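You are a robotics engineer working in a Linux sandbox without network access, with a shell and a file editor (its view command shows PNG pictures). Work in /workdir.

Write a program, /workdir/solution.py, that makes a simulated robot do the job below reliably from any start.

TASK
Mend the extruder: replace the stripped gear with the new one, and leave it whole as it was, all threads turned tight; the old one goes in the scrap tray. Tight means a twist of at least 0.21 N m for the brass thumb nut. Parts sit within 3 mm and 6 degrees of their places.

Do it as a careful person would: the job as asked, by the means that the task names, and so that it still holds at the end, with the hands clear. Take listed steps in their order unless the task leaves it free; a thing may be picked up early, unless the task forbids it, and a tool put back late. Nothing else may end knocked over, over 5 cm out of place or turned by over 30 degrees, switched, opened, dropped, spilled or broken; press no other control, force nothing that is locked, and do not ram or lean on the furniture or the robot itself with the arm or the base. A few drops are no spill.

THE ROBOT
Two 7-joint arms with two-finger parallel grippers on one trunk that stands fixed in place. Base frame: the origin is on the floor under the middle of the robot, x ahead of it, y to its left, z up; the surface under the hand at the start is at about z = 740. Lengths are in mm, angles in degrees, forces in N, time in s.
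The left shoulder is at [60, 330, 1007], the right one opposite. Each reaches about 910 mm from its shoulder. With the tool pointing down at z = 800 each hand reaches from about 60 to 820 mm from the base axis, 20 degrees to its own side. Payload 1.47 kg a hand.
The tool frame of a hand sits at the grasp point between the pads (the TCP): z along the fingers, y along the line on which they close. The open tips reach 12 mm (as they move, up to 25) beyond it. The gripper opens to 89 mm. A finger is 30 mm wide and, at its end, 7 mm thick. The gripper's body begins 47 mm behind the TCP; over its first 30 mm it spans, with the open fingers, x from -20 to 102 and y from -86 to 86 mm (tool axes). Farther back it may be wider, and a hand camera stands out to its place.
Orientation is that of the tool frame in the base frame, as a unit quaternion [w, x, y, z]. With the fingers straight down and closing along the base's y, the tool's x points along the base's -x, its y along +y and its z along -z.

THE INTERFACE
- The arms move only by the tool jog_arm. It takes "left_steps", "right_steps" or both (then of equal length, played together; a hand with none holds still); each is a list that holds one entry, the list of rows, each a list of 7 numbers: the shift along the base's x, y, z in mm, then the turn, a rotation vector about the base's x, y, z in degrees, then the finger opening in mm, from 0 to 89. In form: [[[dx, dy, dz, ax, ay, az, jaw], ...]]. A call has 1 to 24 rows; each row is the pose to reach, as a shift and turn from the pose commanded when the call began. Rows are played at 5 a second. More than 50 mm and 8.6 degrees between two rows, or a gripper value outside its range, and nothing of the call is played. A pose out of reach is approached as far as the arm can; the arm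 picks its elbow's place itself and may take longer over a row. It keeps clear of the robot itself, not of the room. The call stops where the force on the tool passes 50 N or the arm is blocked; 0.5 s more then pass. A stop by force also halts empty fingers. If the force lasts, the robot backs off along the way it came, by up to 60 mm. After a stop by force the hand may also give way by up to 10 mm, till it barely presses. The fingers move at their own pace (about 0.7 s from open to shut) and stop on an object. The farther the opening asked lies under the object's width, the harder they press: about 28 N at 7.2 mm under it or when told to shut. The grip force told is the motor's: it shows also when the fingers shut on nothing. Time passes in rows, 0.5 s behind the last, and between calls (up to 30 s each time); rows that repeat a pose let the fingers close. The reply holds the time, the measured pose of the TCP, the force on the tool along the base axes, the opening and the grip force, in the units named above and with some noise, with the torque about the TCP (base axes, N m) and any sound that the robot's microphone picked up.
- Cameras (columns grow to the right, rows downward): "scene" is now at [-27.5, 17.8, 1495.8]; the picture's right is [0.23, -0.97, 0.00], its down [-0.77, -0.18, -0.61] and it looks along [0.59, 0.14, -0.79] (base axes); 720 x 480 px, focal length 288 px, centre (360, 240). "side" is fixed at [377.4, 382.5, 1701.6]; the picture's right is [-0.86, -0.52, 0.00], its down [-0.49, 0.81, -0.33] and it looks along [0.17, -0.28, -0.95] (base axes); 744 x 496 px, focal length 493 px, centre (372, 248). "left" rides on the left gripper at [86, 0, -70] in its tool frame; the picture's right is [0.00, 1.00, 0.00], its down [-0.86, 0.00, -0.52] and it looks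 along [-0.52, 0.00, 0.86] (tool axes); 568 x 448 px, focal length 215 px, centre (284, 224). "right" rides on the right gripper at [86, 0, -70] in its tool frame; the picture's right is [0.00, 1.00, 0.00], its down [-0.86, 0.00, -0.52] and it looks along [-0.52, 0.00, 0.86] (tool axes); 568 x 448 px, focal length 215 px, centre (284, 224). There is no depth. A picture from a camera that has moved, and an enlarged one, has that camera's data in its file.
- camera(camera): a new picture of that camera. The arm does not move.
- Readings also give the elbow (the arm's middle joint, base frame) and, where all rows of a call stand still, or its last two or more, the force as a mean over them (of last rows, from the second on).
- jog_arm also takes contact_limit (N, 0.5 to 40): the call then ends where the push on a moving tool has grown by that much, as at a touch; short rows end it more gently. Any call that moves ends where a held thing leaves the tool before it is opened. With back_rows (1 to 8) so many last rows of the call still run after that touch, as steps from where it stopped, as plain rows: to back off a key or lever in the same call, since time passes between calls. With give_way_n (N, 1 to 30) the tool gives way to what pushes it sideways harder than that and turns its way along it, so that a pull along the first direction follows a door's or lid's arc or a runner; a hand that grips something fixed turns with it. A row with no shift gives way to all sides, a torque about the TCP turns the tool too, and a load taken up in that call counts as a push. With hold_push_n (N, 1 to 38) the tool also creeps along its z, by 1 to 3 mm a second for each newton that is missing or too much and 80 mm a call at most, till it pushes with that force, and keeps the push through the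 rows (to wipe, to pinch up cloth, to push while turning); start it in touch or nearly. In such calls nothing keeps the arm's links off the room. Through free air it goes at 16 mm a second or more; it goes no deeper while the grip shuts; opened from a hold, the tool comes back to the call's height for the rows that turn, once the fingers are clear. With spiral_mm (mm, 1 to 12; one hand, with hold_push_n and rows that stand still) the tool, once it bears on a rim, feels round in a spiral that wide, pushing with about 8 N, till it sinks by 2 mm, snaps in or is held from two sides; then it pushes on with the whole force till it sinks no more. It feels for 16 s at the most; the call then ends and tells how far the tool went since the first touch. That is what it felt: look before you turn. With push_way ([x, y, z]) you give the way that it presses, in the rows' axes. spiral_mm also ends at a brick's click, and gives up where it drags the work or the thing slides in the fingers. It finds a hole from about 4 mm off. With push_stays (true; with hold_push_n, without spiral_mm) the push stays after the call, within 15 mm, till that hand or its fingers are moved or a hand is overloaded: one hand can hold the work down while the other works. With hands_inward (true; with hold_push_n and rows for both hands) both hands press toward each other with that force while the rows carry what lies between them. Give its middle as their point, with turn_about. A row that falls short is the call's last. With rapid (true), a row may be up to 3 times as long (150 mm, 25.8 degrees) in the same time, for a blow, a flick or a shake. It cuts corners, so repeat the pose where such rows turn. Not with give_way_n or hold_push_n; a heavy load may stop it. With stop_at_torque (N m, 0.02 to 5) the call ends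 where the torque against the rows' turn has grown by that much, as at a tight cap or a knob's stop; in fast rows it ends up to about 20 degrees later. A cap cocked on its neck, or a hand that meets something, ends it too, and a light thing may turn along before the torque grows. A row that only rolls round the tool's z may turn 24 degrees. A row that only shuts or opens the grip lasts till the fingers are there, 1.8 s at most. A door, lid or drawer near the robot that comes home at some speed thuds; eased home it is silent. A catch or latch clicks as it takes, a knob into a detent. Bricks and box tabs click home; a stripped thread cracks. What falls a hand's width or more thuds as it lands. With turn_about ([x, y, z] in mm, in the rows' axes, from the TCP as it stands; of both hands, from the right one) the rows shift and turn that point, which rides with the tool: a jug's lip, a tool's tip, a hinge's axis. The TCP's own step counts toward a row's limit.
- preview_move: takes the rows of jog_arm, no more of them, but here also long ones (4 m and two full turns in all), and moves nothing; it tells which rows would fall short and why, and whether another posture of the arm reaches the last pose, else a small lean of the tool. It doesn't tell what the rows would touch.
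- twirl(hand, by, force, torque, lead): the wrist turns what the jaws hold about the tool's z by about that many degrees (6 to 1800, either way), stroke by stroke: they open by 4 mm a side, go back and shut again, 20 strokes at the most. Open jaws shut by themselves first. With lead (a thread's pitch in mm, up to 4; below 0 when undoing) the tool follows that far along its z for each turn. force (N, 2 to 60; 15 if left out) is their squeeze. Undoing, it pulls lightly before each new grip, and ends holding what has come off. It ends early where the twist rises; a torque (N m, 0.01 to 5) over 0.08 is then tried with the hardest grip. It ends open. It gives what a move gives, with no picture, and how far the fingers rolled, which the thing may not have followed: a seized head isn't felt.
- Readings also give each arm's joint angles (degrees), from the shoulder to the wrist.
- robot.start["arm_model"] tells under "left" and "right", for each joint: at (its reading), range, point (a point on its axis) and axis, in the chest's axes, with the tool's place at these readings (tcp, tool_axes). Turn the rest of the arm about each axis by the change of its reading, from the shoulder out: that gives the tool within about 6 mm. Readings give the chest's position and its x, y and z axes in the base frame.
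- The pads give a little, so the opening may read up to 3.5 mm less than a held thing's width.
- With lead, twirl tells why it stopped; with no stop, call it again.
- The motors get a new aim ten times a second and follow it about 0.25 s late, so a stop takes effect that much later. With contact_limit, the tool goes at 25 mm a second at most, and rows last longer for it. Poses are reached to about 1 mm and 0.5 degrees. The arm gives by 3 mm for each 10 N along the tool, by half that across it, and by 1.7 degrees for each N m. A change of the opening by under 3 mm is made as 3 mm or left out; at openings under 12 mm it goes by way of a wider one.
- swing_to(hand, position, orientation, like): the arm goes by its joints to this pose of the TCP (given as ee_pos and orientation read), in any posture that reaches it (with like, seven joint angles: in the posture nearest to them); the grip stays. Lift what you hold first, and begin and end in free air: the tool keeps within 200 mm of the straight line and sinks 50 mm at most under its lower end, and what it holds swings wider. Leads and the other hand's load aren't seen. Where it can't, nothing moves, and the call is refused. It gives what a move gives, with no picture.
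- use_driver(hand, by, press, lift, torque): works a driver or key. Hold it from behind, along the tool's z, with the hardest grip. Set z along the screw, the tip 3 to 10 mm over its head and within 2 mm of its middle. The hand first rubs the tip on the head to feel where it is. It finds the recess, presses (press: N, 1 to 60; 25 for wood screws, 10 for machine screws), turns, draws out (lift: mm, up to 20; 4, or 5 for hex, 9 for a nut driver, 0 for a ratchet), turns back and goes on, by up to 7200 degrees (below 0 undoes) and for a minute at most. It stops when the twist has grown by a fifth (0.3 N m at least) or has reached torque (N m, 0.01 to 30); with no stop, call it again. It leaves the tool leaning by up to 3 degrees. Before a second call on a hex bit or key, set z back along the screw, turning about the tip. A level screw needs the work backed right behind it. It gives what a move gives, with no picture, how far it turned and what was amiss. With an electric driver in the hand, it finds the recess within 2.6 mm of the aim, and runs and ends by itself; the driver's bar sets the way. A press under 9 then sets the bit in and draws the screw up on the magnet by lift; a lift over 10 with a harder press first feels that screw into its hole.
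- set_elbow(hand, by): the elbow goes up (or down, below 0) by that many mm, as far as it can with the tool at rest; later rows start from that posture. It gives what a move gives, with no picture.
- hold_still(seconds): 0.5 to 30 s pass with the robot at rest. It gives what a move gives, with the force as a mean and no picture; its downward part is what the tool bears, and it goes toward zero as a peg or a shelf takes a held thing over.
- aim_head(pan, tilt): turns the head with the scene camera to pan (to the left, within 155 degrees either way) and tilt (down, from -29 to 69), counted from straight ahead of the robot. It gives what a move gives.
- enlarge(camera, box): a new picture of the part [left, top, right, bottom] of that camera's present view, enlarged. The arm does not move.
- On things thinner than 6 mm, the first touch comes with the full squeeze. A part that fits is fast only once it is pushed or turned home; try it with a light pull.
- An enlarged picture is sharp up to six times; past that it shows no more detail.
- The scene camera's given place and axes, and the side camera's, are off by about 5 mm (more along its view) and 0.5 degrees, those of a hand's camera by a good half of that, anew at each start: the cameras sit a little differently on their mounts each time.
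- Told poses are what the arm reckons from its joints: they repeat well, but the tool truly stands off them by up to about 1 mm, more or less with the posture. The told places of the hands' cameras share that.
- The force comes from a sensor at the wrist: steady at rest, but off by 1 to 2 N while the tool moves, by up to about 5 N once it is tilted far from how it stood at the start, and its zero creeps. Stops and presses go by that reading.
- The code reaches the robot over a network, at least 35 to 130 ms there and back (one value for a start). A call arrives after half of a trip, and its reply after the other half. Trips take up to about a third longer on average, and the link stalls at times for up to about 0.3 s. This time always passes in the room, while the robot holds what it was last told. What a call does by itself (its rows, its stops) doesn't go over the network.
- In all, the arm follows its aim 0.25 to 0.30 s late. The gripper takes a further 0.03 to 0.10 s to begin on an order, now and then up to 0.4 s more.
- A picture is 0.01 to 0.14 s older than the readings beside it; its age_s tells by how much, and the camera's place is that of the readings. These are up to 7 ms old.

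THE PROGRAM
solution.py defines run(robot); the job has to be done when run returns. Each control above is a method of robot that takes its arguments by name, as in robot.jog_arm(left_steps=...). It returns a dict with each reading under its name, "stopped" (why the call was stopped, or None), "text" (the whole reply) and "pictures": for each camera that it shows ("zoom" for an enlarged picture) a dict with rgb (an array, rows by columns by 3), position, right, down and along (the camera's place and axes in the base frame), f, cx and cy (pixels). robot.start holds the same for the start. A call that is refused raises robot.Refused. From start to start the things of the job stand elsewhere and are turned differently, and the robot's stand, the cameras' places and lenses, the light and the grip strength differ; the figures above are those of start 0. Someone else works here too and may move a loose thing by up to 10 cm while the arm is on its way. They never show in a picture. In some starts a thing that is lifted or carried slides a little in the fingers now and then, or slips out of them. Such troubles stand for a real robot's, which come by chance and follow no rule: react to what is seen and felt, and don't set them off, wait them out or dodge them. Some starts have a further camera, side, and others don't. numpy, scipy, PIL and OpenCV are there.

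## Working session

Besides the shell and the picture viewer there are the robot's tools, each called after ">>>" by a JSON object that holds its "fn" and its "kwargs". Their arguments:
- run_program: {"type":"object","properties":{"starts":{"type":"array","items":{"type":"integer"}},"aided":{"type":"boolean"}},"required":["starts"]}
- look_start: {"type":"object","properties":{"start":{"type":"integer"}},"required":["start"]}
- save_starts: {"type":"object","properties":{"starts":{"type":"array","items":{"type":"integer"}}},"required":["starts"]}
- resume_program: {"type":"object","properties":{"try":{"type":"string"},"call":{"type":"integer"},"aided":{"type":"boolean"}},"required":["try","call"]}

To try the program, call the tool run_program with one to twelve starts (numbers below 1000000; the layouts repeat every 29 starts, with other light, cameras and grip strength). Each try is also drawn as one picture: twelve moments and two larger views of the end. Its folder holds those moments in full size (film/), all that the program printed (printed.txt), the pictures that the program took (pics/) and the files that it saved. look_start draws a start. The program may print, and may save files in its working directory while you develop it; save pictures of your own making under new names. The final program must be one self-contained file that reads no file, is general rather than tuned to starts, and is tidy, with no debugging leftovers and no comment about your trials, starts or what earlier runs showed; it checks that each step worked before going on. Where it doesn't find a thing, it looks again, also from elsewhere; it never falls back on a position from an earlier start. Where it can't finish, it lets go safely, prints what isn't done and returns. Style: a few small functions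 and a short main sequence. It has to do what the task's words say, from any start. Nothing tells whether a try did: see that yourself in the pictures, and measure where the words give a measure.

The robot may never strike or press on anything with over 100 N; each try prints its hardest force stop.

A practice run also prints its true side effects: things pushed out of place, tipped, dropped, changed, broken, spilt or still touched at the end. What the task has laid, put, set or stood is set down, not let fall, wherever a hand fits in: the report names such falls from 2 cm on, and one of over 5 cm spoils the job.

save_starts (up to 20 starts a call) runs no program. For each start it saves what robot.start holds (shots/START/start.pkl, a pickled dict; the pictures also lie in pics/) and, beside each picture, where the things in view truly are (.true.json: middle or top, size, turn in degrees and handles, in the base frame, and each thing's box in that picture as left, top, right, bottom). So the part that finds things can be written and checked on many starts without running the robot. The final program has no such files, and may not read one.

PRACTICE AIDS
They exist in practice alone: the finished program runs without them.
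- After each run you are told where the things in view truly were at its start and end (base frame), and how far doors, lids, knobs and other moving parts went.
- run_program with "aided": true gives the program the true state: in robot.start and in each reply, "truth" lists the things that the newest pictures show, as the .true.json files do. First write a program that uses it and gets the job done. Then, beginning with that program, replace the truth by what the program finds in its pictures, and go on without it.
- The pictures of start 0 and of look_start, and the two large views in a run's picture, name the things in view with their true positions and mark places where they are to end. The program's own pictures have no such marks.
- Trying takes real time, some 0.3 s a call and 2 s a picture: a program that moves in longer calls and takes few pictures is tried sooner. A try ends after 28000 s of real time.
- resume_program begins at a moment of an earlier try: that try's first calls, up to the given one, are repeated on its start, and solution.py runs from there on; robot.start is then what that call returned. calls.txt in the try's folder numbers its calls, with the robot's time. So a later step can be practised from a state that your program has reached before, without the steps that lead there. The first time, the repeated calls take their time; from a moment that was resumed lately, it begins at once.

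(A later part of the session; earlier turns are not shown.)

>>> {"fn": "run_program", "kwargs": {"starts": [0,1,2,5,11,6], "aided": true}}

```text
start 0: the program ran to its end; ended at 593 s after 169 calls; force stops 0; side effects: ext worn is still touched; picture: runs/016_start0/film.png
truly, at the start (base frame, mm): new gear middle [526.0, 336.0, 753.0], turned -160.0 degrees; large drive gear middle [533.0, 60.0, 828.0], turned -90.0 degrees; gear bridge middle [533.0, 90.0, 844.0], turned -90.0 degrees; brass thumb nut middle [533.0, 163.0, 855.0], turned -90.0 degrees; brass thumb nut middle [533.0, 17.0, 855.0], turned -90.0 degrees; stripped gear middle [533.0, 96.0, 818.0], turned -90.0 degrees; scrap tray top [588.0, -135.0, 744.0], turned -90.0 degrees; scrap tray middle [588.0, -135.0, 751.0], turned -90.0 degrees
truly, at the end (base frame, mm): new gear middle [526.0, 336.0, 753.0], turned -160.0 degrees; large drive gear middle [388.0, -55.0, 751.0], turned -82.0 degrees; gear bridge middle [403.0, 95.0, 744.0], turned -90.0 degrees; brass thumb nut middle [493.0, 245.0, 747.0], turned -77.0 degrees; brass thumb nut middle [464.0, -54.0, 747.0], turned -92.0 degrees; stripped gear middle [587.0, -135.0, 881.0], turned -150.0 degrees; scrap tray top [588.0, -135.0, 744.0], turned -90.0 degrees; scrap tray middle [588.0, -135.0, 751.0], turned -90.0 degrees; extruder leaflet middle [852.0, 117.0, 873.0], turned -96.0 degrees; flight battery middle [703.0, -525.0, 748.0], turned -86.0 degrees
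h, inside()))
                              ~~~~~^^^^^^^^^^^^^^^^^
  File "solution.py", line 622, in carry
    check_grasp(bench)
    ~~~~~~~~~~~^^^^^^^
  File "solution.py", line 784, in g
    try: r = f(bench, *a, **k)
             ~^^^^^^^^^^^^^^^^
  File "solution.py", line 609, in check_grasp
    raise Trouble(f"the {part.name} has slipped")
<run_path>.Trouble: the stripped gear has slipped

start 1: the program ran to its end; ended at 621 s after 148 calls; force stops 0; side effects: ext drive is still touched; picture: runs/016_start1/film.png
truly, at the start (base frame, mm): new gear middle [443.0, 126.0, 753.0], turned 79.0 degrees; large drive gear middle [583.0, 59.0, 828.0], turned -90.0 degrees; gear bridge middle [583.0, 90.0, 844.0], turned -90.0 degrees; brass thumb nut middle [583.0, 163.0, 855.0], turned -90.0 degrees; brass thumb nut middle [583.0, 17.0, 855.0], turned -90.0 degrees; stripped gear middle [583.0, 96.0, 818.0], turned -90.0 degrees; scrap tray top [638.0, -135.0, 744.0], turned -90.0 degrees
truly, at the end (base frame, mm): new gear middle [443.0, 126.0, 753.0], turned 79.0 degrees; large drive gear middle [533.0, -78.0, 879.0], turned -95.0 degrees; gear bridge middle [423.0, -24.0, 744.0], turned -90.0 degrees; brass thumb nut middle [544.0, 246.0, 747.0], turned 103.0 degrees; brass thumb nut middle [513.0, -54.0, 747.0], turned 178.0 degrees; stripped gear middle [583.0, 96.0, 818.0], turned -90.0 degrees; scrap tray top [638.0, -135.0, 744.0], turned -90.0 degrees; scrap tray middle [638.0, -135.0, 751.0], turned -90.0 degrees; extruder leaflet middle [885.0, 34.0, 873.0], turned -70.0 degrees
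 File "solution.py", line 648, in park
    set_down(bench, spot, carry(bench, spot))
                          ~~~~~^^^^^^^^^^^^^
  File "solution.py", line 620, in carry
    arm.go(bench.over(hand, part))
    ~~~~~~^^^^^^^^^^^^^^^^^^^^^^^^
  File "solution.py", line 334, in go
    raise Trouble(f"the {self.name} arm was stopped on its way")
<run_path>.Trouble: the left arm was stopped on its way

start 2: the program ran to its end; ended at 816 s after 280 calls; force stops 0; side effects: none; picture: runs/016_start2/film.png
truly, at the start (base frame, mm): new gear middle [574.0, 180.0, 753.0], turned 58.0 degrees; large drive gear middle [533.0, -91.0, 828.0], turned -90.0 degrees; gear bridge middle [533.0, -60.0, 844.0], turned -90.0 degrees; brass thumb nut middle [533.0, 13.0, 855.0], turned -90.0 degrees; brass thumb nut middle [533.0, -133.0, 855.0], turned -90.0 degrees; stripped gear middle [533.0, -54.0, 818.0], turned -90.0 degrees; scrap tray top [653.0, -20.0, 744.0], turned 54.0 degrees; scrap tray middle [653.0, -20.0, 751.0], turned 54.0 degrees
truly, at the end (base frame, mm): new gear middle [533.0, -54.0, 818.0], turned 60.0 degrees; large drive gear middle [533.0, -90.0, 828.0], turned -105.0 degrees; gear bridge middle [533.0, -59.0, 844.0], turned -90.0 degrees; brass thumb nut middle [423.0, 65.0, 756.0], turned 118.0 degrees; brass thumb nut middle [538.0, -220.0, 747.0], turned 164.0 degrees; stripped gear middle [653.0, -20.0, 757.0], turned -126.0 degrees; scrap tray top [653.0, -20.0, 744.0], turned 54.0 degrees; scrap tray middle [653.0, -20.0, 751.0], turned 54.0 degrees; extruder leaflet middle [862.0, -133.0, 873.0], turned -93.0 degrees
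ile "solution.py", line 600, in pick
    take(bench, part)
    ~~~~^^^^^^^^^^^^^
  File "solution.py", line 594, in take
    rise(bench, part)
    ~~~~^^^^^^^^^^^^^
  File "solution.py", line 564, in rise
    arm.go(clear)
    ~~~~~~^^^^^^^
  File "solution.py", line 334, in go
    raise Trouble(f"the {self.name} arm was stopped on its way")
<run_path>.Trouble: the left arm was stopped on its way

start 5: the program ran to its end; ended at 524 s after 111 calls; force stops 0; side effects: none; picture: runs/016_start5/film.png
truly, at the start (base frame, mm): new gear middle [633.0, 104.0, 753.0], turned -78.0 degrees; large drive gear middle [683.0, -91.0, 828.0], turned -90.0 degrees; gear bridge middle [683.0, -60.0, 844.0], turned -90.0 degrees; brass thumb nut middle [683.0, 13.0, 855.0], turned -90.0 degrees; brass thumb nut middle [683.0, -133.0, 855.0], turned -90.0 degrees; stripped gear middle [683.0, -54.0, 818.0], turned -90.0 degrees; scrap tray top [738.0, -285.0, 744.0], turned -90.0 degrees
truly, at the end (base frame, mm): 
File "solution.py", line 648, in park
    set_down(bench, spot, carry(bench, spot))
                          ~~~~~^^^^^^^^^^^^^
  File "solution.py", line 620, in carry
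    arm.go(bench.over(hand, part))
    ~~~~~~^^^^^^^^^^^^^^^^^^^^^^^^
  File "solution.py", line 334, in go
    raise Trouble(f"the {self.name} arm was stopped on its way")
<run_path>.Trouble: the right arm was stopped on its way

start 11: the program ran to its end; ended at 285 s after 74 calls; force stops 0; side effects: none; picture: runs/016_start11/film.png
truly, at the start (base frame, mm): new gear middle [806.0, -3.0, 753.0], turned 102.0 degrees; large drive gear middle [683.0, 59.0, 828.0], turned -90.0 degrees; gear bridge middle [683.0, 90.0, 844.0], turned -90.0 degrees; brass thumb nut middle [683.0, 163.0, 855.0], turned -90.0 degrees; brass thumb nut middle [683.0, 17.0, 855.0], turned -90.0 degrees; stripped gear middle [683.0, 96.0, 818.0], turned -90.0 degrees; scrap tray top [738.0, -135.0, 744.0], turned -90.0 degrees
truly, at the end (base frame, mm): new gear middle [806.0, -3.0, 753.0], turned 102.0 degrees; large drive gear middle [683.0, 59.0, 828.0], turned -90.0 degrees; gear bridge middle [683.0, 90.0, 844.0], turned -90.0 degrees; brass thumb nut middle [643.0, 245.0, 747.0], turned -77.0 degrees; brass thumb nut middle [683.0, 17.0, 855.0], turned -90.0 degrees; stripped gear middle [683.0, 96.0, 818.0], turned -90.0 degrees; scrap tray top [738.0, -135.0, 744.0], turned -90.0 degrees; scrap tray middle [738.0, -135.0, 751.0], turned -90.0 degrees; extruder leaflet middle [990.0, 147.0, 873.0], turned -82.0 degrees
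proach(bench, nut, (arm, 0))
    ~~~~~~~~^^^^^^^^^^^^^^^^^^^^^^
  File "solution.py", line 784, in g
    try: r = f(bench, *a, **k)
             ~^^^^^^^^^^^^^^^^
  File "solution.py", line 580, in approach
    arm.go(over)
    ~~~~~~^^^^^^
  File "solution.py", line 334, in go
    raise Trouble(f"the {self.name} arm was stopped on its way")
<run_path>.Trouble: the left arm was stopped on its way

start 6: the program ran to its end; ended at 1129 s after 305 calls; force stops 0; side effects: none; picture: runs/016_start6/film.png
truly, at the start (base frame, mm): new gear middle [415.0, 90.0, 753.0], turned -86.0 degrees; large drive gear middle [483.0, -90.0, 828.0], turned -90.0 degrees; gear bridge middle [483.0, -60.0, 844.0], turned -90.0 degrees; brass thumb nut middle [483.0, 13.0, 855.0], turned -90.0 degrees; brass thumb nut middle [483.0, -133.0, 855.0], turned -90.0 degrees; stripped gear middle [483.0, -54.0, 818.0], turned -90.0 degrees; scrap tray top [454.0, -227.0, 744.0], turned -32.0 degrees; scrap tray middle [454.0, -227.0, 751.0], turned -32.0 degrees
truly, at the end (base frame, mm): new gear middle [484.0, -54.0, 818.0], turned -90.0 degrees; large drive gear middle [483.0, -91.0, 828.0], turned -105.0 degrees; gear bridge middle [483.0, -60.0, 844.0], turned -90.0 degrees; brass thumb nut middle [483.0, 13.0, 855.0], turned -74.0 degrees; brass thumb nut middle [483.0, -133.0, 855.0], turned -105.0 degrees; stripped gear middle [453.0, -227.0, 757.0], turned 58.0 degrees; scrap tray top [454.0, -227.0, 744.0], turned -32.0 degrees; scrap tray middle [454.0, -227.0, 751.0], turned -32.0 degrees
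```

```bash
cd /workdir; ls; ls runs | tail -30; wc -l dev/*.py; cat dev/lg.sh; cat build.sh
```

```text
__pycache__
build.sh
dev
mine
pics
runs
shots
solution.py
start0
003_start0
004_start0
005_start0
006_start0
007_start0
008_start0
009_start0
010_start0
011_start0
012_start0
013_start0
013_start11
013_start5
013_start6
014_start0
014_start11
014_start17
014_start2
014_start5
014_start6
015_start0
016_start0
016_start1
016_start11
016_start2
016_start5
016_start6
   23 dev/dv.py
   12 dev/e1.py
   13 dev/e2.py
    7 dev/e3.py
   21 dev/e4.py
   29 dev/e5.py
   18 dev/e6.py
   18 dev/e7.py
   29 dev/e8.py
   29 dev/e9.py
  757 dev/final.py
   50 dev/hooks.py
   73 dev/lib.py
   11 dev/m.py
  195 dev/p1_vision.py
   89 dev/p2_parts.py
   81 dev/p3_arm.py
  188 dev/p4_bench.py
  204 dev/p5_hands.py
   50 dev/vis0.py
 1897 total
#!/bin/sh
# usage: lg.sh run from-pattern
f=$(ls -d /workdir/runs/$1*)/log.txt
sed -n "/${2:-.}/,\$p" $f | grep -v "jog_arm [a-z]* {} .*\[\]$" | sed 's/ \+/ /g; s/stopped in row/row/; s/contact_limit/cl/' | cut -c1-${3:-220}
#!/bin/sh
cd /workdir; cat dev/p[1-6]_*.py > dev/final.py
if [ "$1" = final ]; then cp dev/final.py solution.py; else cat dev/final.py dev/hooks.py $1 > solution.py; fi
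python -m py_compile solution.py && wc -l dev/final.py
```

```bash
cd /workdir; cat dev/p1_vision.py dev/p2_parts.py
```

```text
"""Mend the extruder: take it apart, scrap the stripped gear, fit the new one and build it up again.

Lengths are in mm and angles in degrees. A pose is a 4 x 4 matrix in the base frame. A part's own frame
has its origin in the middle of its underside and z along its bore. The extruder's frame lies on the table
under the middle of the bridge, with y towards the motor. A hand's frame is the tool frame turned over, so
that z points up from the fingers and the camera sits on its -x side.
"""
from dataclasses import dataclass

import cv2
import numpy as np
from scipy.ndimage import binary_erosion, distance_transform_edt, label
from scipy.optimize import least_squares
from scipy.spatial.distance import cdist
from scipy.spatial.transform import Rotation


class Trouble(Exception):
    """A step did not work out."""


# ---------------------------------------------------------------- poses

def frame(place=(0, 0, 0), yaw=0.0, lean=(0, 0, 0)):
    """The pose at a place, turned about z by yaw and then leaned by a rotation vector."""
    pose = np.eye(4)
    turn = Rotation.from_rotvec(lean, degrees=True) * Rotation.from_euler("z", yaw, degrees=True)
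    pose[:3, :3], pose[:3, 3] = turn.as_matrix(), place
    return pose


def nudge(six):
    """The pose for a shift and a rotation vector."""
    return frame(six[:3], 0, six[3:])


def raised(pose, by):
    return frame((0, 0, by)) @ pose


def apply(pose, points):
    return np.asarray(points, float) @ pose[:3, :3].T + pose[:3, 3]


def yaw_of(pose):
    return np.degrees(np.arctan2(pose[1, 0] - pose[0, 1], pose[0, 0] + pose[1, 1]))


def tilt_of(pose):
    return np.degrees(np.arccos(min(1.0, pose[2, 2])))


def step_between(start, end):
    """The shift and the rotation vector, in the base's axes, that lead from one pose to another."""
    turn = Rotation.from_matrix(end[:3, :3] @ start[:3, :3].T).as_rotvec(degrees=True)
    return np.r_[end[:3, 3] - start[:3, 3], turn]


def stepped(pose, six):
    return frame(pose[:3, 3] + six[:3], 0, six[3:]) @ frame(-pose[:3, 3]) @ pose


def wrap(angle, period=360.0):
    return (angle + period / 2) % period - period / 2


def apart(a, b):
    """The distance between two poses, seen from above."""
    return np.linalg.norm(a[:2, 3] - b[:2, 3])


# ---------------------------------------------------------------- outlines: rows of an edge point and its direction

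def polygon(corners, z, step=3.0):
    rows = []
    for a, b in zip(corners, np.roll(corners, -1, axis=0)):
        length = np.linalg.norm(b - a)
        count = max(1, round(length / step))
        rows += [[*(a + (b - a) * (i + 0.5) / count), z, *((b - a) / length), 0] for i in range(count)]
    return np.array(rows)


def ring(radius, z, y=0.0, count=32):
    a = np.arange(count) * 2 * np.pi / count
    return np.c_[radius * np.cos(a), y + radius * np.sin(a), 0 * a + z, -np.sin(a), np.cos(a), 0 * a]


def box(half_x, half_y, z):
    return polygon(np.array([[1, 1], [-1, 1], [-1, -1], [1, -1]]) * [half_x, half_y], z)


def teeth(count, flank, z, phase=0.0):
    """A toothed rim; flank lists distance from the axis and half width, from a tooth's root to its tip."""
    tooth = np.array([complex(r, -w) for r, w in flank] + [complex(r, w) for r, w in flank[::-1]])
    corners = np.outer(np.exp(2j * np.pi * (np.arange(count) + phase) / count), tooth).ravel()
    return polygon(np.c_[corners.real, corners.imag], z)


# ---------------------------------------------------------------- pictures

class View:
    """A picture, its camera's told pose and the error of the camera's mount."""

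    def __init__(self, picture, mount=np.eye(4)):
        self.rgb = cv2.GaussianBlur(np.asarray(picture["rgb"], np.float32), (0, 0), 0.8)
        self.size = np.array(self.rgb.shape[1::-1])
        self.f, self.centre = picture["f"], np.array([picture["cx"], picture["cy"]]) - 0.5
        self.told, self.mount = np.eye(4), mount
        self.told[:3] = np.array([picture[key] for key in ("right", "down", "along", "position")]).T

    def project(self, points):
        seen = apply(np.linalg.inv(self.told @ self.mount), points)
        return seen[..., :2] / np.maximum(seen[..., 2:], 1.0) * self.f + self.centre

    def pixel_size(self, points):
        return np.linalg.norm(points - self.told[:3, 3], axis=-1) / self.f

    def sample(self, pixels):
        return cv2.remap(self.rgb, pixels.astype(np.float32), None, cv2.INTER_LINEAR)

    def flat(self, plane, half, cell):
        """The picture as it lies on a plane; rows run along the plane's x and columns along its y."""
        steps = np.arange(-half, half + 1) * cell
        x, y = np.meshgrid(steps, steps, indexing="ij")
        return self.sample(self.project(apply(plane, np.dstack([x, y, 0 * x]))))

    def enlarged(self, robot, camera, pose, half):
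        """A new, enlarged picture of the level circle of that radius round a pose."""
        pixels = np.clip(self.project(pose[:3, 3] + ring(half, 0)[:, :3]), 0, self.size)
        span = self.size * np.clip((np.ptp(pixels, axis=0) / self.size).max(), 1 / 6, 1)
        corner = np.clip((pixels.min(axis=0) + pixels.max(axis=0) - span) / 2, 0, self.size - span)
        reply = robot.enlarge(camera=camera, box=[int(value) for value in (*corner, *(corner + span))])
        return View(reply["pictures"]["zoom"], self.mount)


def edge_field(image):
    """Edge directions as complex numbers of twice the angle, near 1 in size on any clear edge."""
    image = cv2.GaussianBlur(np.log(image + 12), (0, 0), 1.0)
    slope = (cv2.Sobel(image, -1, 0, 1) + 1j * cv2.Sobel(image, -1, 1, 0)) / 8
    doubled = (slope ** 2).sum(axis=2)
    return (doubled / (np.abs(doubled) + 0.03 ** 2)).astype(np.complex64)


def match(view, outline, guess, reach, swing, taken=()):
    """Slide and turn an outline round a guess, but not onto taken poses; give the best score (0 to 1) and pose."""
    cell = max(0.3, view.pixel_size(guess[:3, 3]))
    spots, normals = (outline[:, 0] + 1j * outline[:, 1]) / cell, -(outline[:, 3] - 1j * outline[:, 4]) ** 2
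    span, margin = int(reach / cell), int(np.abs(spots).max()) + 2
    edges = {z: edge_field(view.flat(guess @ frame((0, 0, z)), span + margin, cell)) for z in set(outline[:, 2])}
    x, y = np.mgrid[-span:span + 1, -span:span + 1] * cell
    places = apply(guess, np.dstack([x, y, 0 * x]))[..., :2]
    barred = sum(np.linalg.norm(places - pose[:2, 3], axis=2) < 12 for pose in taken)
    best = -1.0, guess
    for yaw in np.arange(-swing, swing + 0.01, np.degrees(1.5 / margin)):
        turn, total = np.exp(1j * np.radians(yaw)), 0
        for spot, normal, z in zip(np.rint(spots * turn + margin * (1 + 1j)), normals / turn ** 2, outline[:, 2]):
            i, j = int(spot.real), int(spot.imag)
            total = total + (edges[z][i:i + len(x), j:j + len(x)] * np.complex64(normal)).real
        scores = total / len(outline) - barred
        if scores.max() > best[0]:
            best = scores.max(), guess @ frame((x.flat[scores.argmax()], y.flat[scores.argmax()], 0), yaw)
    return best


def nearest_edges(view, outline, pose, reach):
    """For each outline point: the picture's edge nearest to it, and its normal in mm per pixel (0: none)."""
    points = apply(pose, outline[:, :3])
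    pixels, scale = view.project(points), view.pixel_size(points)[:, None]
    along = view.project(apply(pose, outline[:, :3] + 0.1 * outline[:, 3:])) - pixels
    along /= np.linalg.norm(along, axis=1, keepdims=True)
    across, width = along[:, ::-1] * [1, -1], max(1.5, reach / np.median(scale))
    steps = np.arange(-np.ceil(width) - 1, np.ceil(width) + 1.1, 0.5)
    lines = pixels[:, None] + steps[:, None] * across[:, None]
    colours = sum(view.sample(lines + k * along[:, None]) for k in (-1, 0, 1)) / 3
    slope, steps = np.linalg.norm(colours[:, 2:] - colours[:, :-2], axis=2), steps[2:-2]
    before, here, after = slope[:, :-2], slope[:, 1:-1], slope[:, 2:]
    peaks = here * (here >= before) * (here >= after) / (np.linalg.norm(colours[:, 2:-2], axis=2) + 20)
    best = np.arange(len(pixels)), np.argmax(peaks * np.exp(-(steps / width) ** 2), axis=1)
    offset = steps[best[1]] + 0.25 * (before - after)[best] / np.minimum((before - 2 * here + after)[best], -1e-6)
    inside = np.all((pixels > width + 3) & (pixels < view.size - width - 3), axis=1)
    return pixels + offset[:, None] * across, across * scale * (inside & (peaks[best] > 0.015))[:, None]


def refine(view, outline, pose, slack):
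    """Fit the outline to the picture's edges; slack is how far each of the pose's six numbers may be off."""
    six = np.zeros(6)
    for reach in (1.2, 0.7, 0.4, 0.4):
        edges, normals = nearest_edges(view, outline, pose @ nudge(six), reach)

        def misfit(x):
            gaps = ((view.project(apply(pose @ nudge(x), outline[:, :3])) - edges) * normals).sum(axis=1)
            return np.r_[gaps / np.sqrt(1 + np.abs(gaps) / (0.15 * reach)), 0.1 * x / slack]

        six = least_squares(misfit, six, method="lm", x_scale=1.0).x
    return pose @ nudge(six)


def likeness(image, tint):
    """How near each pixel comes to a tint: log red / green, log blue / green and log brightness.

    The green mat serves as the reference for the light and the camera's colour cast.
    """
    light = np.log(image + 10)
    own = np.dstack([light[..., 0] - light[..., 1], light[..., 2] - light[..., 1], light.mean(axis=2)])
    green = own[(own[..., 0] < -0.12) & (own[..., 1] < -0.03)]
    cast = np.median(green, axis=0) - MAT if len(green) else 0
    return np.exp(-(((own - cast - tint) / (0.25, 0.25, 0.7)) ** 2).sum(axis=2))


# ---------------------------------------------------------------- the parts

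MAT, WHITE, GREY = (-0.26, -0.16, 4.55), (-0.02, -0.02, 5.25), (-0.03, 0.05, 4.8)
BRASS, BROWN, ORANGE, RED = (0.24, -0.86, 4.5), (0.3, -0.55, 4.1), (0.95, -0.7, 4.5), (1.33, -0.07, 4.3)

PINION = [(9.48, 1.34), (11.3, 1.55), (12.4, 1.15), (13.86, 0.45)]
WHEEL = [(21.44, 1.39), (23.2, 1.54), (24.4, 1.18), (25.85, 0.45)]
STUD_Y, IDLER_Y, DRIVE_Y, TOP = 73.2, 5.7, -30.7, 123.0

NUT = np.vstack([teeth(24, [(13.0, 1.16), (14.0, 0.62)], 15), ring(3.3, 15)])
BRIDGE = np.vstack([box(15.05, 86.2, 8), ring(4.5, 8, IDLER_Y), ring(4.5, 8, DRIVE_Y),
                    ring(3.5, 8, STUD_Y, 16), ring(3.5, 8, -STUD_Y, 16)])
BUSHING = np.vstack([ring(7.5, 8), ring(4.92, 8)])
DRIVE_GEAR = np.vstack([teeth(24, WHEEL, 10), ring(11, 22, 0, 64), ring(4.3, 22)])
DOUBLE_GEAR = np.vstack([teeth(12, PINION, 26), ring(4.3, 26), teeth(24, WHEEL, 10, 0.5)])
TRAY = np.vstack([box(55, 45, 22), box(52, 42, 22)])
EXTRUDER = np.vstack([box(15, 58, 108)[np.abs(box(15, 58, 108)[:, 4]) > 0.5],
                      ring(13.6, TOP, STUD_Y), ring(13.6, TOP, -STUD_Y),
                      ring(4.5, 108, IDLER_Y, 12), ring(4.5, 108, DRIVE_Y, 12)])
EXTRUDER_BODY = np.vstack([box(50, 100, 15), box(30, 90, 40), box(30, 90, 64),
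                           box(15, 87, 85), box(15, 87, 105), box(15, 87, TOP)])[:, :3]

LYING = np.array([9, 9, 0.01, 0.01, 0.01, 9])
UPRIGHT = np.array([9, 9, 9, 0.01, 0.01, 9])
LOOSE = np.full(6, 9.0)


@dataclass(eq=False)
class Part:
    name: str
    outline: np.ndarray
    tint: tuple
    sure: float                     # the match of its outline from which on it counts as seen
    period: float                   # the least turn that leaves it looking the same
    width: float = 0.0              # the opening of the fingers that hold it
    tips: float = 0.0               # how far over its underside the fingertips end
    sides: range = range(0, 360, 15)  # the hand's yaws at which it can be gripped
    place: tuple = None             # where it belongs in the extruder's frame
    pin: float = 0.0                # how far the pin that it sits on stands out over that place
    pose: np.ndarray = None         # where it was last seen
    seat: np.ndarray = None         # where the arm that works on it saw it in the extruder
    arm: "Arm" = None

    @property
    def radius(self):
        return np.hypot(*self.outline[:, :2].T).max()

    @property
    def height(self):
        return self.outline[:, 2].max()

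    def locate(self, view, guess, reach, swing, slack=LYING, taken=()):
        """Its pose in a picture, or None."""
        pose = match(view, self.outline, guess, reach, min(swing, self.period / 2), taken)[1]
        pose = refine(view, self.outline, pose, slack)
        return pose if match(view, self.outline, pose, 0, 0)[0] > self.sure else None

    def spots(self, view, middle, taken):
        """The places on the table round a pose that look most like it by their colour."""
        cell, half = 3.0, 130
        like = likeness(view.flat(raised(middle, self.height / 2), half, cell), self.tint)
        size = np.abs(self.outline[:, :2]).max(axis=0).min() / cell
        blobs = cv2.GaussianBlur(like, (0, 0), 0.6 * size) - 2 * cv2.GaussianBlur(like, (0, 0), 2 * self.radius / cell)
        peaks = np.argwhere((blobs == cv2.dilate(blobs, np.ones((15, 15)))) & (blobs > 0.03))
        poses = [middle @ frame((*(peak - half) * cell, 0)) for peak in sorted(peaks, key=lambda p: -blobs[tuple(p)])]
        return [pose for pose in poses if all(apart(pose, other) > 20 for other in taken)][:4]

    def grips(self, pose, pitch):
        """The hand's poses that grip it, pitched by that much about the line on which the fingers close."""
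        lean = np.sin(np.radians(pitch))
        hand = frame((0, 0, self.tips + 8 * lean), 0, (0, pitch, 0)) @ frame((-15 * lean, 0, 25))
        return [pose @ frame(yaw=yaw) @ hand for yaw in self.sides]

    def alike(self, pose):
        return [pose @ frame(yaw=yaw) for yaw in np.arange(0, 360, self.period)]
```

```bash
cd /workdir; cat dev/p3_arm.py dev/p4_bench.py
```

```text
# ---------------------------------------------------------------- arms

class Arm:
    """One arm with its gripper and its camera."""

    def __init__(self, robot, name):
        self.robot, self.name, self.side = robot, name, 1 if name == "left" else -1
        self.shoulder = np.array(robot.start["chest position"]) + [60, 330 * self.side, 0]
        self.read(robot.start)
        self.jaw = min(self.gap, 89.0)
        self.camera = View(robot.start["pictures"][name])
        self.camera_place = np.linalg.inv(self.pose) @ self.camera.told

    def read(self, reply, planned=None):
        """Take over a reply's readings; aim is the best guess of the pose that the next rows start from."""
        self.reply, self.pose = reply, frame(reply[self.name + "_ee_pos"])
        self.pose[:3, :3] = Rotation.from_quat(np.roll(reply[self.name + "_orientation"], -1)).as_matrix() * [-1, 1, -1]
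        self.force, self.torque = np.array(reply[self.name + "_ft_force"]), np.array(reply[self.name + "_torque"])
        self.gap, self.squeeze = reply[self.name + "_finger_gap"], reply[self.name + "_finger_force"]
        self.aim = self.pose if planned is None else stepped(planned, 0.3 * step_between(planned, self.pose))

    def jog(self, poses, **options):
        """Play poses as rows; tell whether the hand got to the last one."""
        rows = [[*step_between(self.aim, pose).tolist(), float(self.jaw)] for pose in poses]
        reply = self.robot.jog_arm(**{self.name + "_steps": [rows]}, **options)
        arrived = not reply["stopped"] and "out of reach" not in reply["text"]
        self.read(reply, poses[-1] if arrived and "hold_push_n" not in options else None)
        return arrived

    def coordinates(self, pose, near=160):
        """Place, yaw and lean of a pose, with the yaw counted as the wrist's roll is when near that angle."""
        yaw = self.side * near + wrap(yaw_of(pose) - self.side * near)
        return np.r_[pose[:3, 3], yaw, step_between(frame(yaw=yaw), pose)[3:]]

    def move(self, goal, step=40.0, **options):
        """Go straight to a pose, turning the way that the wrist can; tell whether the hand got there."""
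        start = self.coordinates(self.aim, self.reply[self.name + "_joint angles"][6] + 160)
        way = self.coordinates(goal) - start
        way[3] = wrap(way[3]) if abs(wrap(way[3])) < 3 else way[3]
        count = int(max(np.linalg.norm(way[:3]) / step, np.linalg.norm(way[3:]) / 8)) + 1
        path = [start + way * min(1, i / count) for i in range(1, count + 2)]
        path = [frame(point[:3], point[3], point[4:]) for point in path]
        return all(self.jog(path[i:i + 20], **options) for i in range(0, len(path), 20))

    def go(self, goal):
        """Move through free air."""
        if not self.move(goal):
            raise Trouble(f"the {self.name} arm was stopped on its way")

    def grip(self, jaw):
        self.jaw = jaw
        self.jog([self.aim] * 2)

    def holds(self, part):
        return abs(self.gap - part.width) < 3 and self.squeeze > 5

    def twirl(self, **options):
        self.read(self.robot.twirl(hand=self.name, **options))
        self.jaw = self.gap
        return self.reply

    def rest(self):
        self.go(frame((250, 400 * self.side, 1080), 45 * self.side))

    def reaches(self, pose):
        """Whether the wrist can get to where it has to be for this pose of the hand."""
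        wrist = (apply(pose, (0, 0, 247)) - self.shoulder) @ pose[:3, :3]
        return 200 < np.hypot(np.hypot(*wrist[:2]) - 76, wrist[2]) < 641

    def within_reach(self, pose):
        """The pose, drawn in towards the shoulder as far as is needed."""
        inward = np.r_[self.shoulder[:2] - pose[:2, 3], 0] / 100
        poses = (frame(inward * i) @ pose for i in range(100))
        return frame(inward * 3) @ next(pose for pose in poses if self.reaches(pose))

    def look(self, pose, half):
        """An enlarged picture of what lies round a pose."""
        self.camera.told = self.pose @ self.camera_place
        return self.camera.enlarged(self.robot, self.name, pose, half)


# ---------------------------------------------------------------- the work place

class Bench:
    """The arms and all that is known of the things on the table."""

    def __init__(self, robot):
        self.robot, self.arms = robot, [Arm(robot, "left"), Arm(robot, "right")]
        self.arm, self.held, self.grasp = self.arms[0], None, None
        self.site = self.scene = self.room = self.paper = None
        self.nuts = [Part(f"thumb nut {number}", NUT, BRASS, 0.4, 15, 28, 4.5, place=(0, y, 108), pin=11)
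                     for number, y in ((1, STUD_Y), (2, -STUD_Y))]
        self.bridge = Part("bridge", BRIDGE, GREY, 0.55, 360, 30, 1.5, range(90, 360, 180), (0, 0, 100), 19)
        self.bushing = Part("bushing", BUSHING, BRASS, 0.45, 15, 15, 1.5, place=(0, IDLER_Y, 91), pin=15)
        self.drive = Part("drive gear", DRIVE_GEAR, ORANGE, 0.35, 15, 22, 13, place=(0, DRIVE_Y, 77), pin=29)
        self.old = Part("stripped gear", DOUBLE_GEAR, BROWN, 0.35, 30, 27, 13, range(15, 360, 30), (0, IDLER_Y, 65), 41)
        self.new = Part("new gear", DOUBLE_GEAR, WHITE, 0.35, 30, 27, 13, range(15, 360, 30), None, 41)
        self.tray = Part("scrap tray", TRAY, RED, 0.5, 180)
        self.parts = [*self.nuts, self.bridge, self.bushing, self.drive, self.old, self.new, self.tray]

    def use(self, arm):
        """Work with this arm from now on, with the other one out of the way."""
        if arm is not self.arm:
            self.arm.rest()
        self.arm = arm
        return arm

    def others(self, part):
        return [other for other in self.parts if other is not part and other.pose is not None]

    def on_extruder(self, pose):
        return pose[2, 3] > self.site[2, 3] + 50

    def over(self, hand, part):
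        """The pose above this one at which the fingers and a part in them pass over everything."""
        lowest = 25 + part.tips + 10 * np.sin(np.radians(tilt_of(hand)))
        return raised(hand, max(0, self.site[2, 3] + TOP + 5 + lowest - hand[2, 3]))

    def obstacles(self, part):
        outlines = [apply(other.pose, other.outline[::3, :3]) for other in self.others(part)]
        return np.vstack([apply(self.site, EXTRUDER_BODY), self.paper, *outlines])

    def best(self, arm, part, pose, hands):
        """The cost and the best of the hand's poses for a part at a pose; the cost is infinite if none will do."""
        obstacles, rated = self.obstacles(part), [(np.inf, None)]
        for hand in hands:
            roll = arm.side * arm.coordinates(hand)[3]
            if 20 < roll < 290 and arm.reaches(hand) and arm.reaches(self.over(hand, part)):
                if self.on_extruder(pose):
                    cost = abs(wrap(yaw_of(hand) - yaw_of(self.site) - 90, 180))
                else:
                    room = clearance(hand, part.width + 12, obstacles)
                    cost = 4 * max(0, 20 - room) if room > 2 else np.inf
                rated.append((cost + 0.03 * abs(roll - 90), hand))
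        return min(rated, key=lambda item: item[0])

    def best_grip(self, part, pose, way):
        return self.best(way[0], part, pose, part.grips(pose, way[1]))

    def best_way(self, part, pose, favourite):
        """The arm and the pitch of its hand that suit a part at a pose; the favourite, if it will do."""
        pitches = [0] if self.on_extruder(pose) else [0, 8, 16, 24, 32]
        ways = [(arm, pitch) for arm in self.arms for pitch in pitches]
        costs = [self.best_grip(part, pose, way)[0] + 60 * (way != favourite) + 3 * way[1] for way in ways]
        if min(costs) == np.inf:
            raise Trouble(f"no hand can get at the place for the {part.name}")
        return ways[np.argmin(costs)]

    def free_spot(self, part, *ways):
        """The nearest pose on the bare mat with room for the part and for the hands that are to get at it."""
        obstacles, middle = self.obstacles(part)[:, :2], len(self.room) // 2
        cells = np.argwhere(self.room[::3, ::3] > 40) * 3 - middle
        spots = [self.site @ frame((*cell * CELL, 0), yaw) for cell in cells for yaw in (0, 90)]
        for spot in sorted(spots, key=lambda spot: apart(spot, part.pose)):
            rim = apply(spot, part.outline[::4, :3])
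            cells = np.clip(apply(np.linalg.inv(self.site), rim)[:, :2] / CELL + middle, 0, 2 * middle).astype(int)
            if self.room[tuple(cells.T)].min() > 32 and cdist(rim[:, :2], obstacles).min() > 32:
                if all(self.best_grip(part, spot, way)[0] < 8 for way in ways):
                    return spot
        raise Trouble(f"there is no room to set the {part.name} down")


def clearance(hand, jaw, points):
    """How near the points come to the fingers, their links, the gripper with its camera and the wrist."""
    local = apply(np.linalg.inv(hand), points)
    boxes = [(-15, 15, jaw / 2 + 8, -25, 5), (-18, 18, jaw / 2 + 42, 5, 47),
             (-102, 25, jaw / 2 + 42, 47, 90), (-102, 50, 55, 90, 250)]
    return min(np.linalg.norm(local - np.clip(local, (back, -side, low), (front, side, high)), axis=1).min()
               for back, front, side, low, high in boxes)


# ---------------------------------------------------------------- finding things

CELL = 5.0


def find_extruder(bench):
    """Find the extruder roughly, with the head's camera."""
    for arm in bench.arms:
        arm.rest()
    for pan in (0, 30, -30):
        bench.robot.aim_head(pan=pan, tilt=50)
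        ahead = frame(yaw=pan) @ frame((600, 0, 740))
        bench.scene = View(bench.robot.camera(camera="scene")["pictures"]["scene"])
        score, bench.site = match(bench.scene.enlarged(bench.robot, "scene", ahead, 330), EXTRUDER, ahead, 250, 180)
        if score > 0.68:
            return
    raise Trouble("the extruder is not to be seen")


def calibrate(bench, arm):
    """Sight both nuts from several sides; that gives the error of the camera's mount and the extruder's pose."""
    sightings, spot = [], apply(bench.site, (0, 0, TOP + 55)) + (0, 40 * arm.side, 0)
    bench.use(arm)
    for yaw, pitch in ((30, 0), (90, 25), (90, -25), (180, 0), (250, 0)):
        arm.go(arm.within_reach(frame(spot, yaw * arm.side) @ frame(lean=(0, pitch, 0))))
        for nut in bench.nuts:
            guess, top = bench.site @ frame(nut.place), (0, 0, nut.height)
            view = arm.look(guess @ frame(top), 40)
            pose = nut.locate(view, guess, 25, 180, UPRIGHT)
            if pose is not None:
                sightings.append((view, np.add(nut.place, top), view.project(apply(pose, top))))
    if len(sightings) < 5:
        raise Trouble(f"the {arm.name} hand's camera does not show the nuts")

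    def misfit(x):
        gaps = []
        for view, place, pixel in sightings:
            view.mount, point = nudge(x[:6]), apply(bench.site @ frame(x[6:9], x[9]), place)
            gaps += list((view.project(point) - pixel) * view.pixel_size(point))
        return np.r_[np.array(gaps) / 0.4, x[:3] / 3, x[3:6] / 0.4, x[8] / 0.6]

    x = least_squares(misfit, np.zeros(10), loss="soft_l1", f_scale=2).x
    arm.camera.mount, bench.site = nudge(x[:6]), bench.site @ frame(x[6:9], x[9])


def map_table(bench):
    """Map how much bare mat there is round each place, and stand a wall wherever there is paper."""
    bench.arm.rest()
    half = 80
    plan = bench.scene.enlarged(bench.robot, "scene", bench.site, 420).flat(bench.site, half, CELL)
    mat, white = likeness(plan, MAT), likeness(plan, WHITE)
    bench.room = distance_transform_edt(np.pad(mat > np.maximum(white, 0.5), 1))[1:-1, 1:-1] * CELL
    paper = white > np.maximum(mat, 0.4)
    sheets = label(paper)[0]
    paper &= np.bincount(sheets.ravel())[sheets] * CELL ** 2 > 15000
    rim = (np.argwhere(paper & ~binary_erosion(paper)) - half)[::2] * CELL
    bench.paper = apply(bench.site, np.array([(*point, z) for point in rim for z in range(20, 280, 40)]).reshape(-1, 3))


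def find(bench, part):
    """Search the table for a part, from one viewpoint after another."""
    middle = bench.site if part.pose is None else frame((*part.pose[:2, 3], bench.site[2, 3]))
    taken = [other.pose for other in bench.others(part)]
    for arm in sorted(bench.arms, key=lambda arm: arm is not bench.arm):
        for yaw in (90, 180, 30):
            viewpoint = frame(apply(middle, (0, 0, 300)), yaw * arm.side) @ frame((30, 0, 0), 0, (0, 20, 0))
            bench.use(arm).go(arm.within_reach(viewpoint))
            for spot in part.spots(arm.look(middle, 400), middle, taken):
                view = arm.look(raised(spot, part.height), 1.5 * part.radius + 20)
                pose = part.locate(view, spot, 0.5 * part.radius + 15, 180, LYING, taken)
                if pose is not None:
                    part.pose = pose
                    return
    raise Trouble(f"the {part.name} is not to be seen")


def see(bench, part, reach=10, slack=LYING):
    """Look at a part where it should be, and note where it is."""
    view = bench.arm.look(raised(part.pose, part.height), part.radius + reach + 4)
    pose = part.locate(view, part.pose, reach, 15, slack)
    if pose is None:
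        raise Trouble(f"the {part.name} is not where it was")
    part.pose = pose


def survey(bench):
    find_extruder(bench)
    for arm in bench.arms:
        calibrate(bench, arm)
    for part in bench.parts:
        if part.place:
            part.pose = bench.site @ frame(part.place)
            part.arm = min(bench.arms, key=lambda arm: np.linalg.norm(arm.shoulder - part.pose[:3, 3]))
    find(bench, bench.new)
    find(bench, bench.tray)
    map_table(bench)
```

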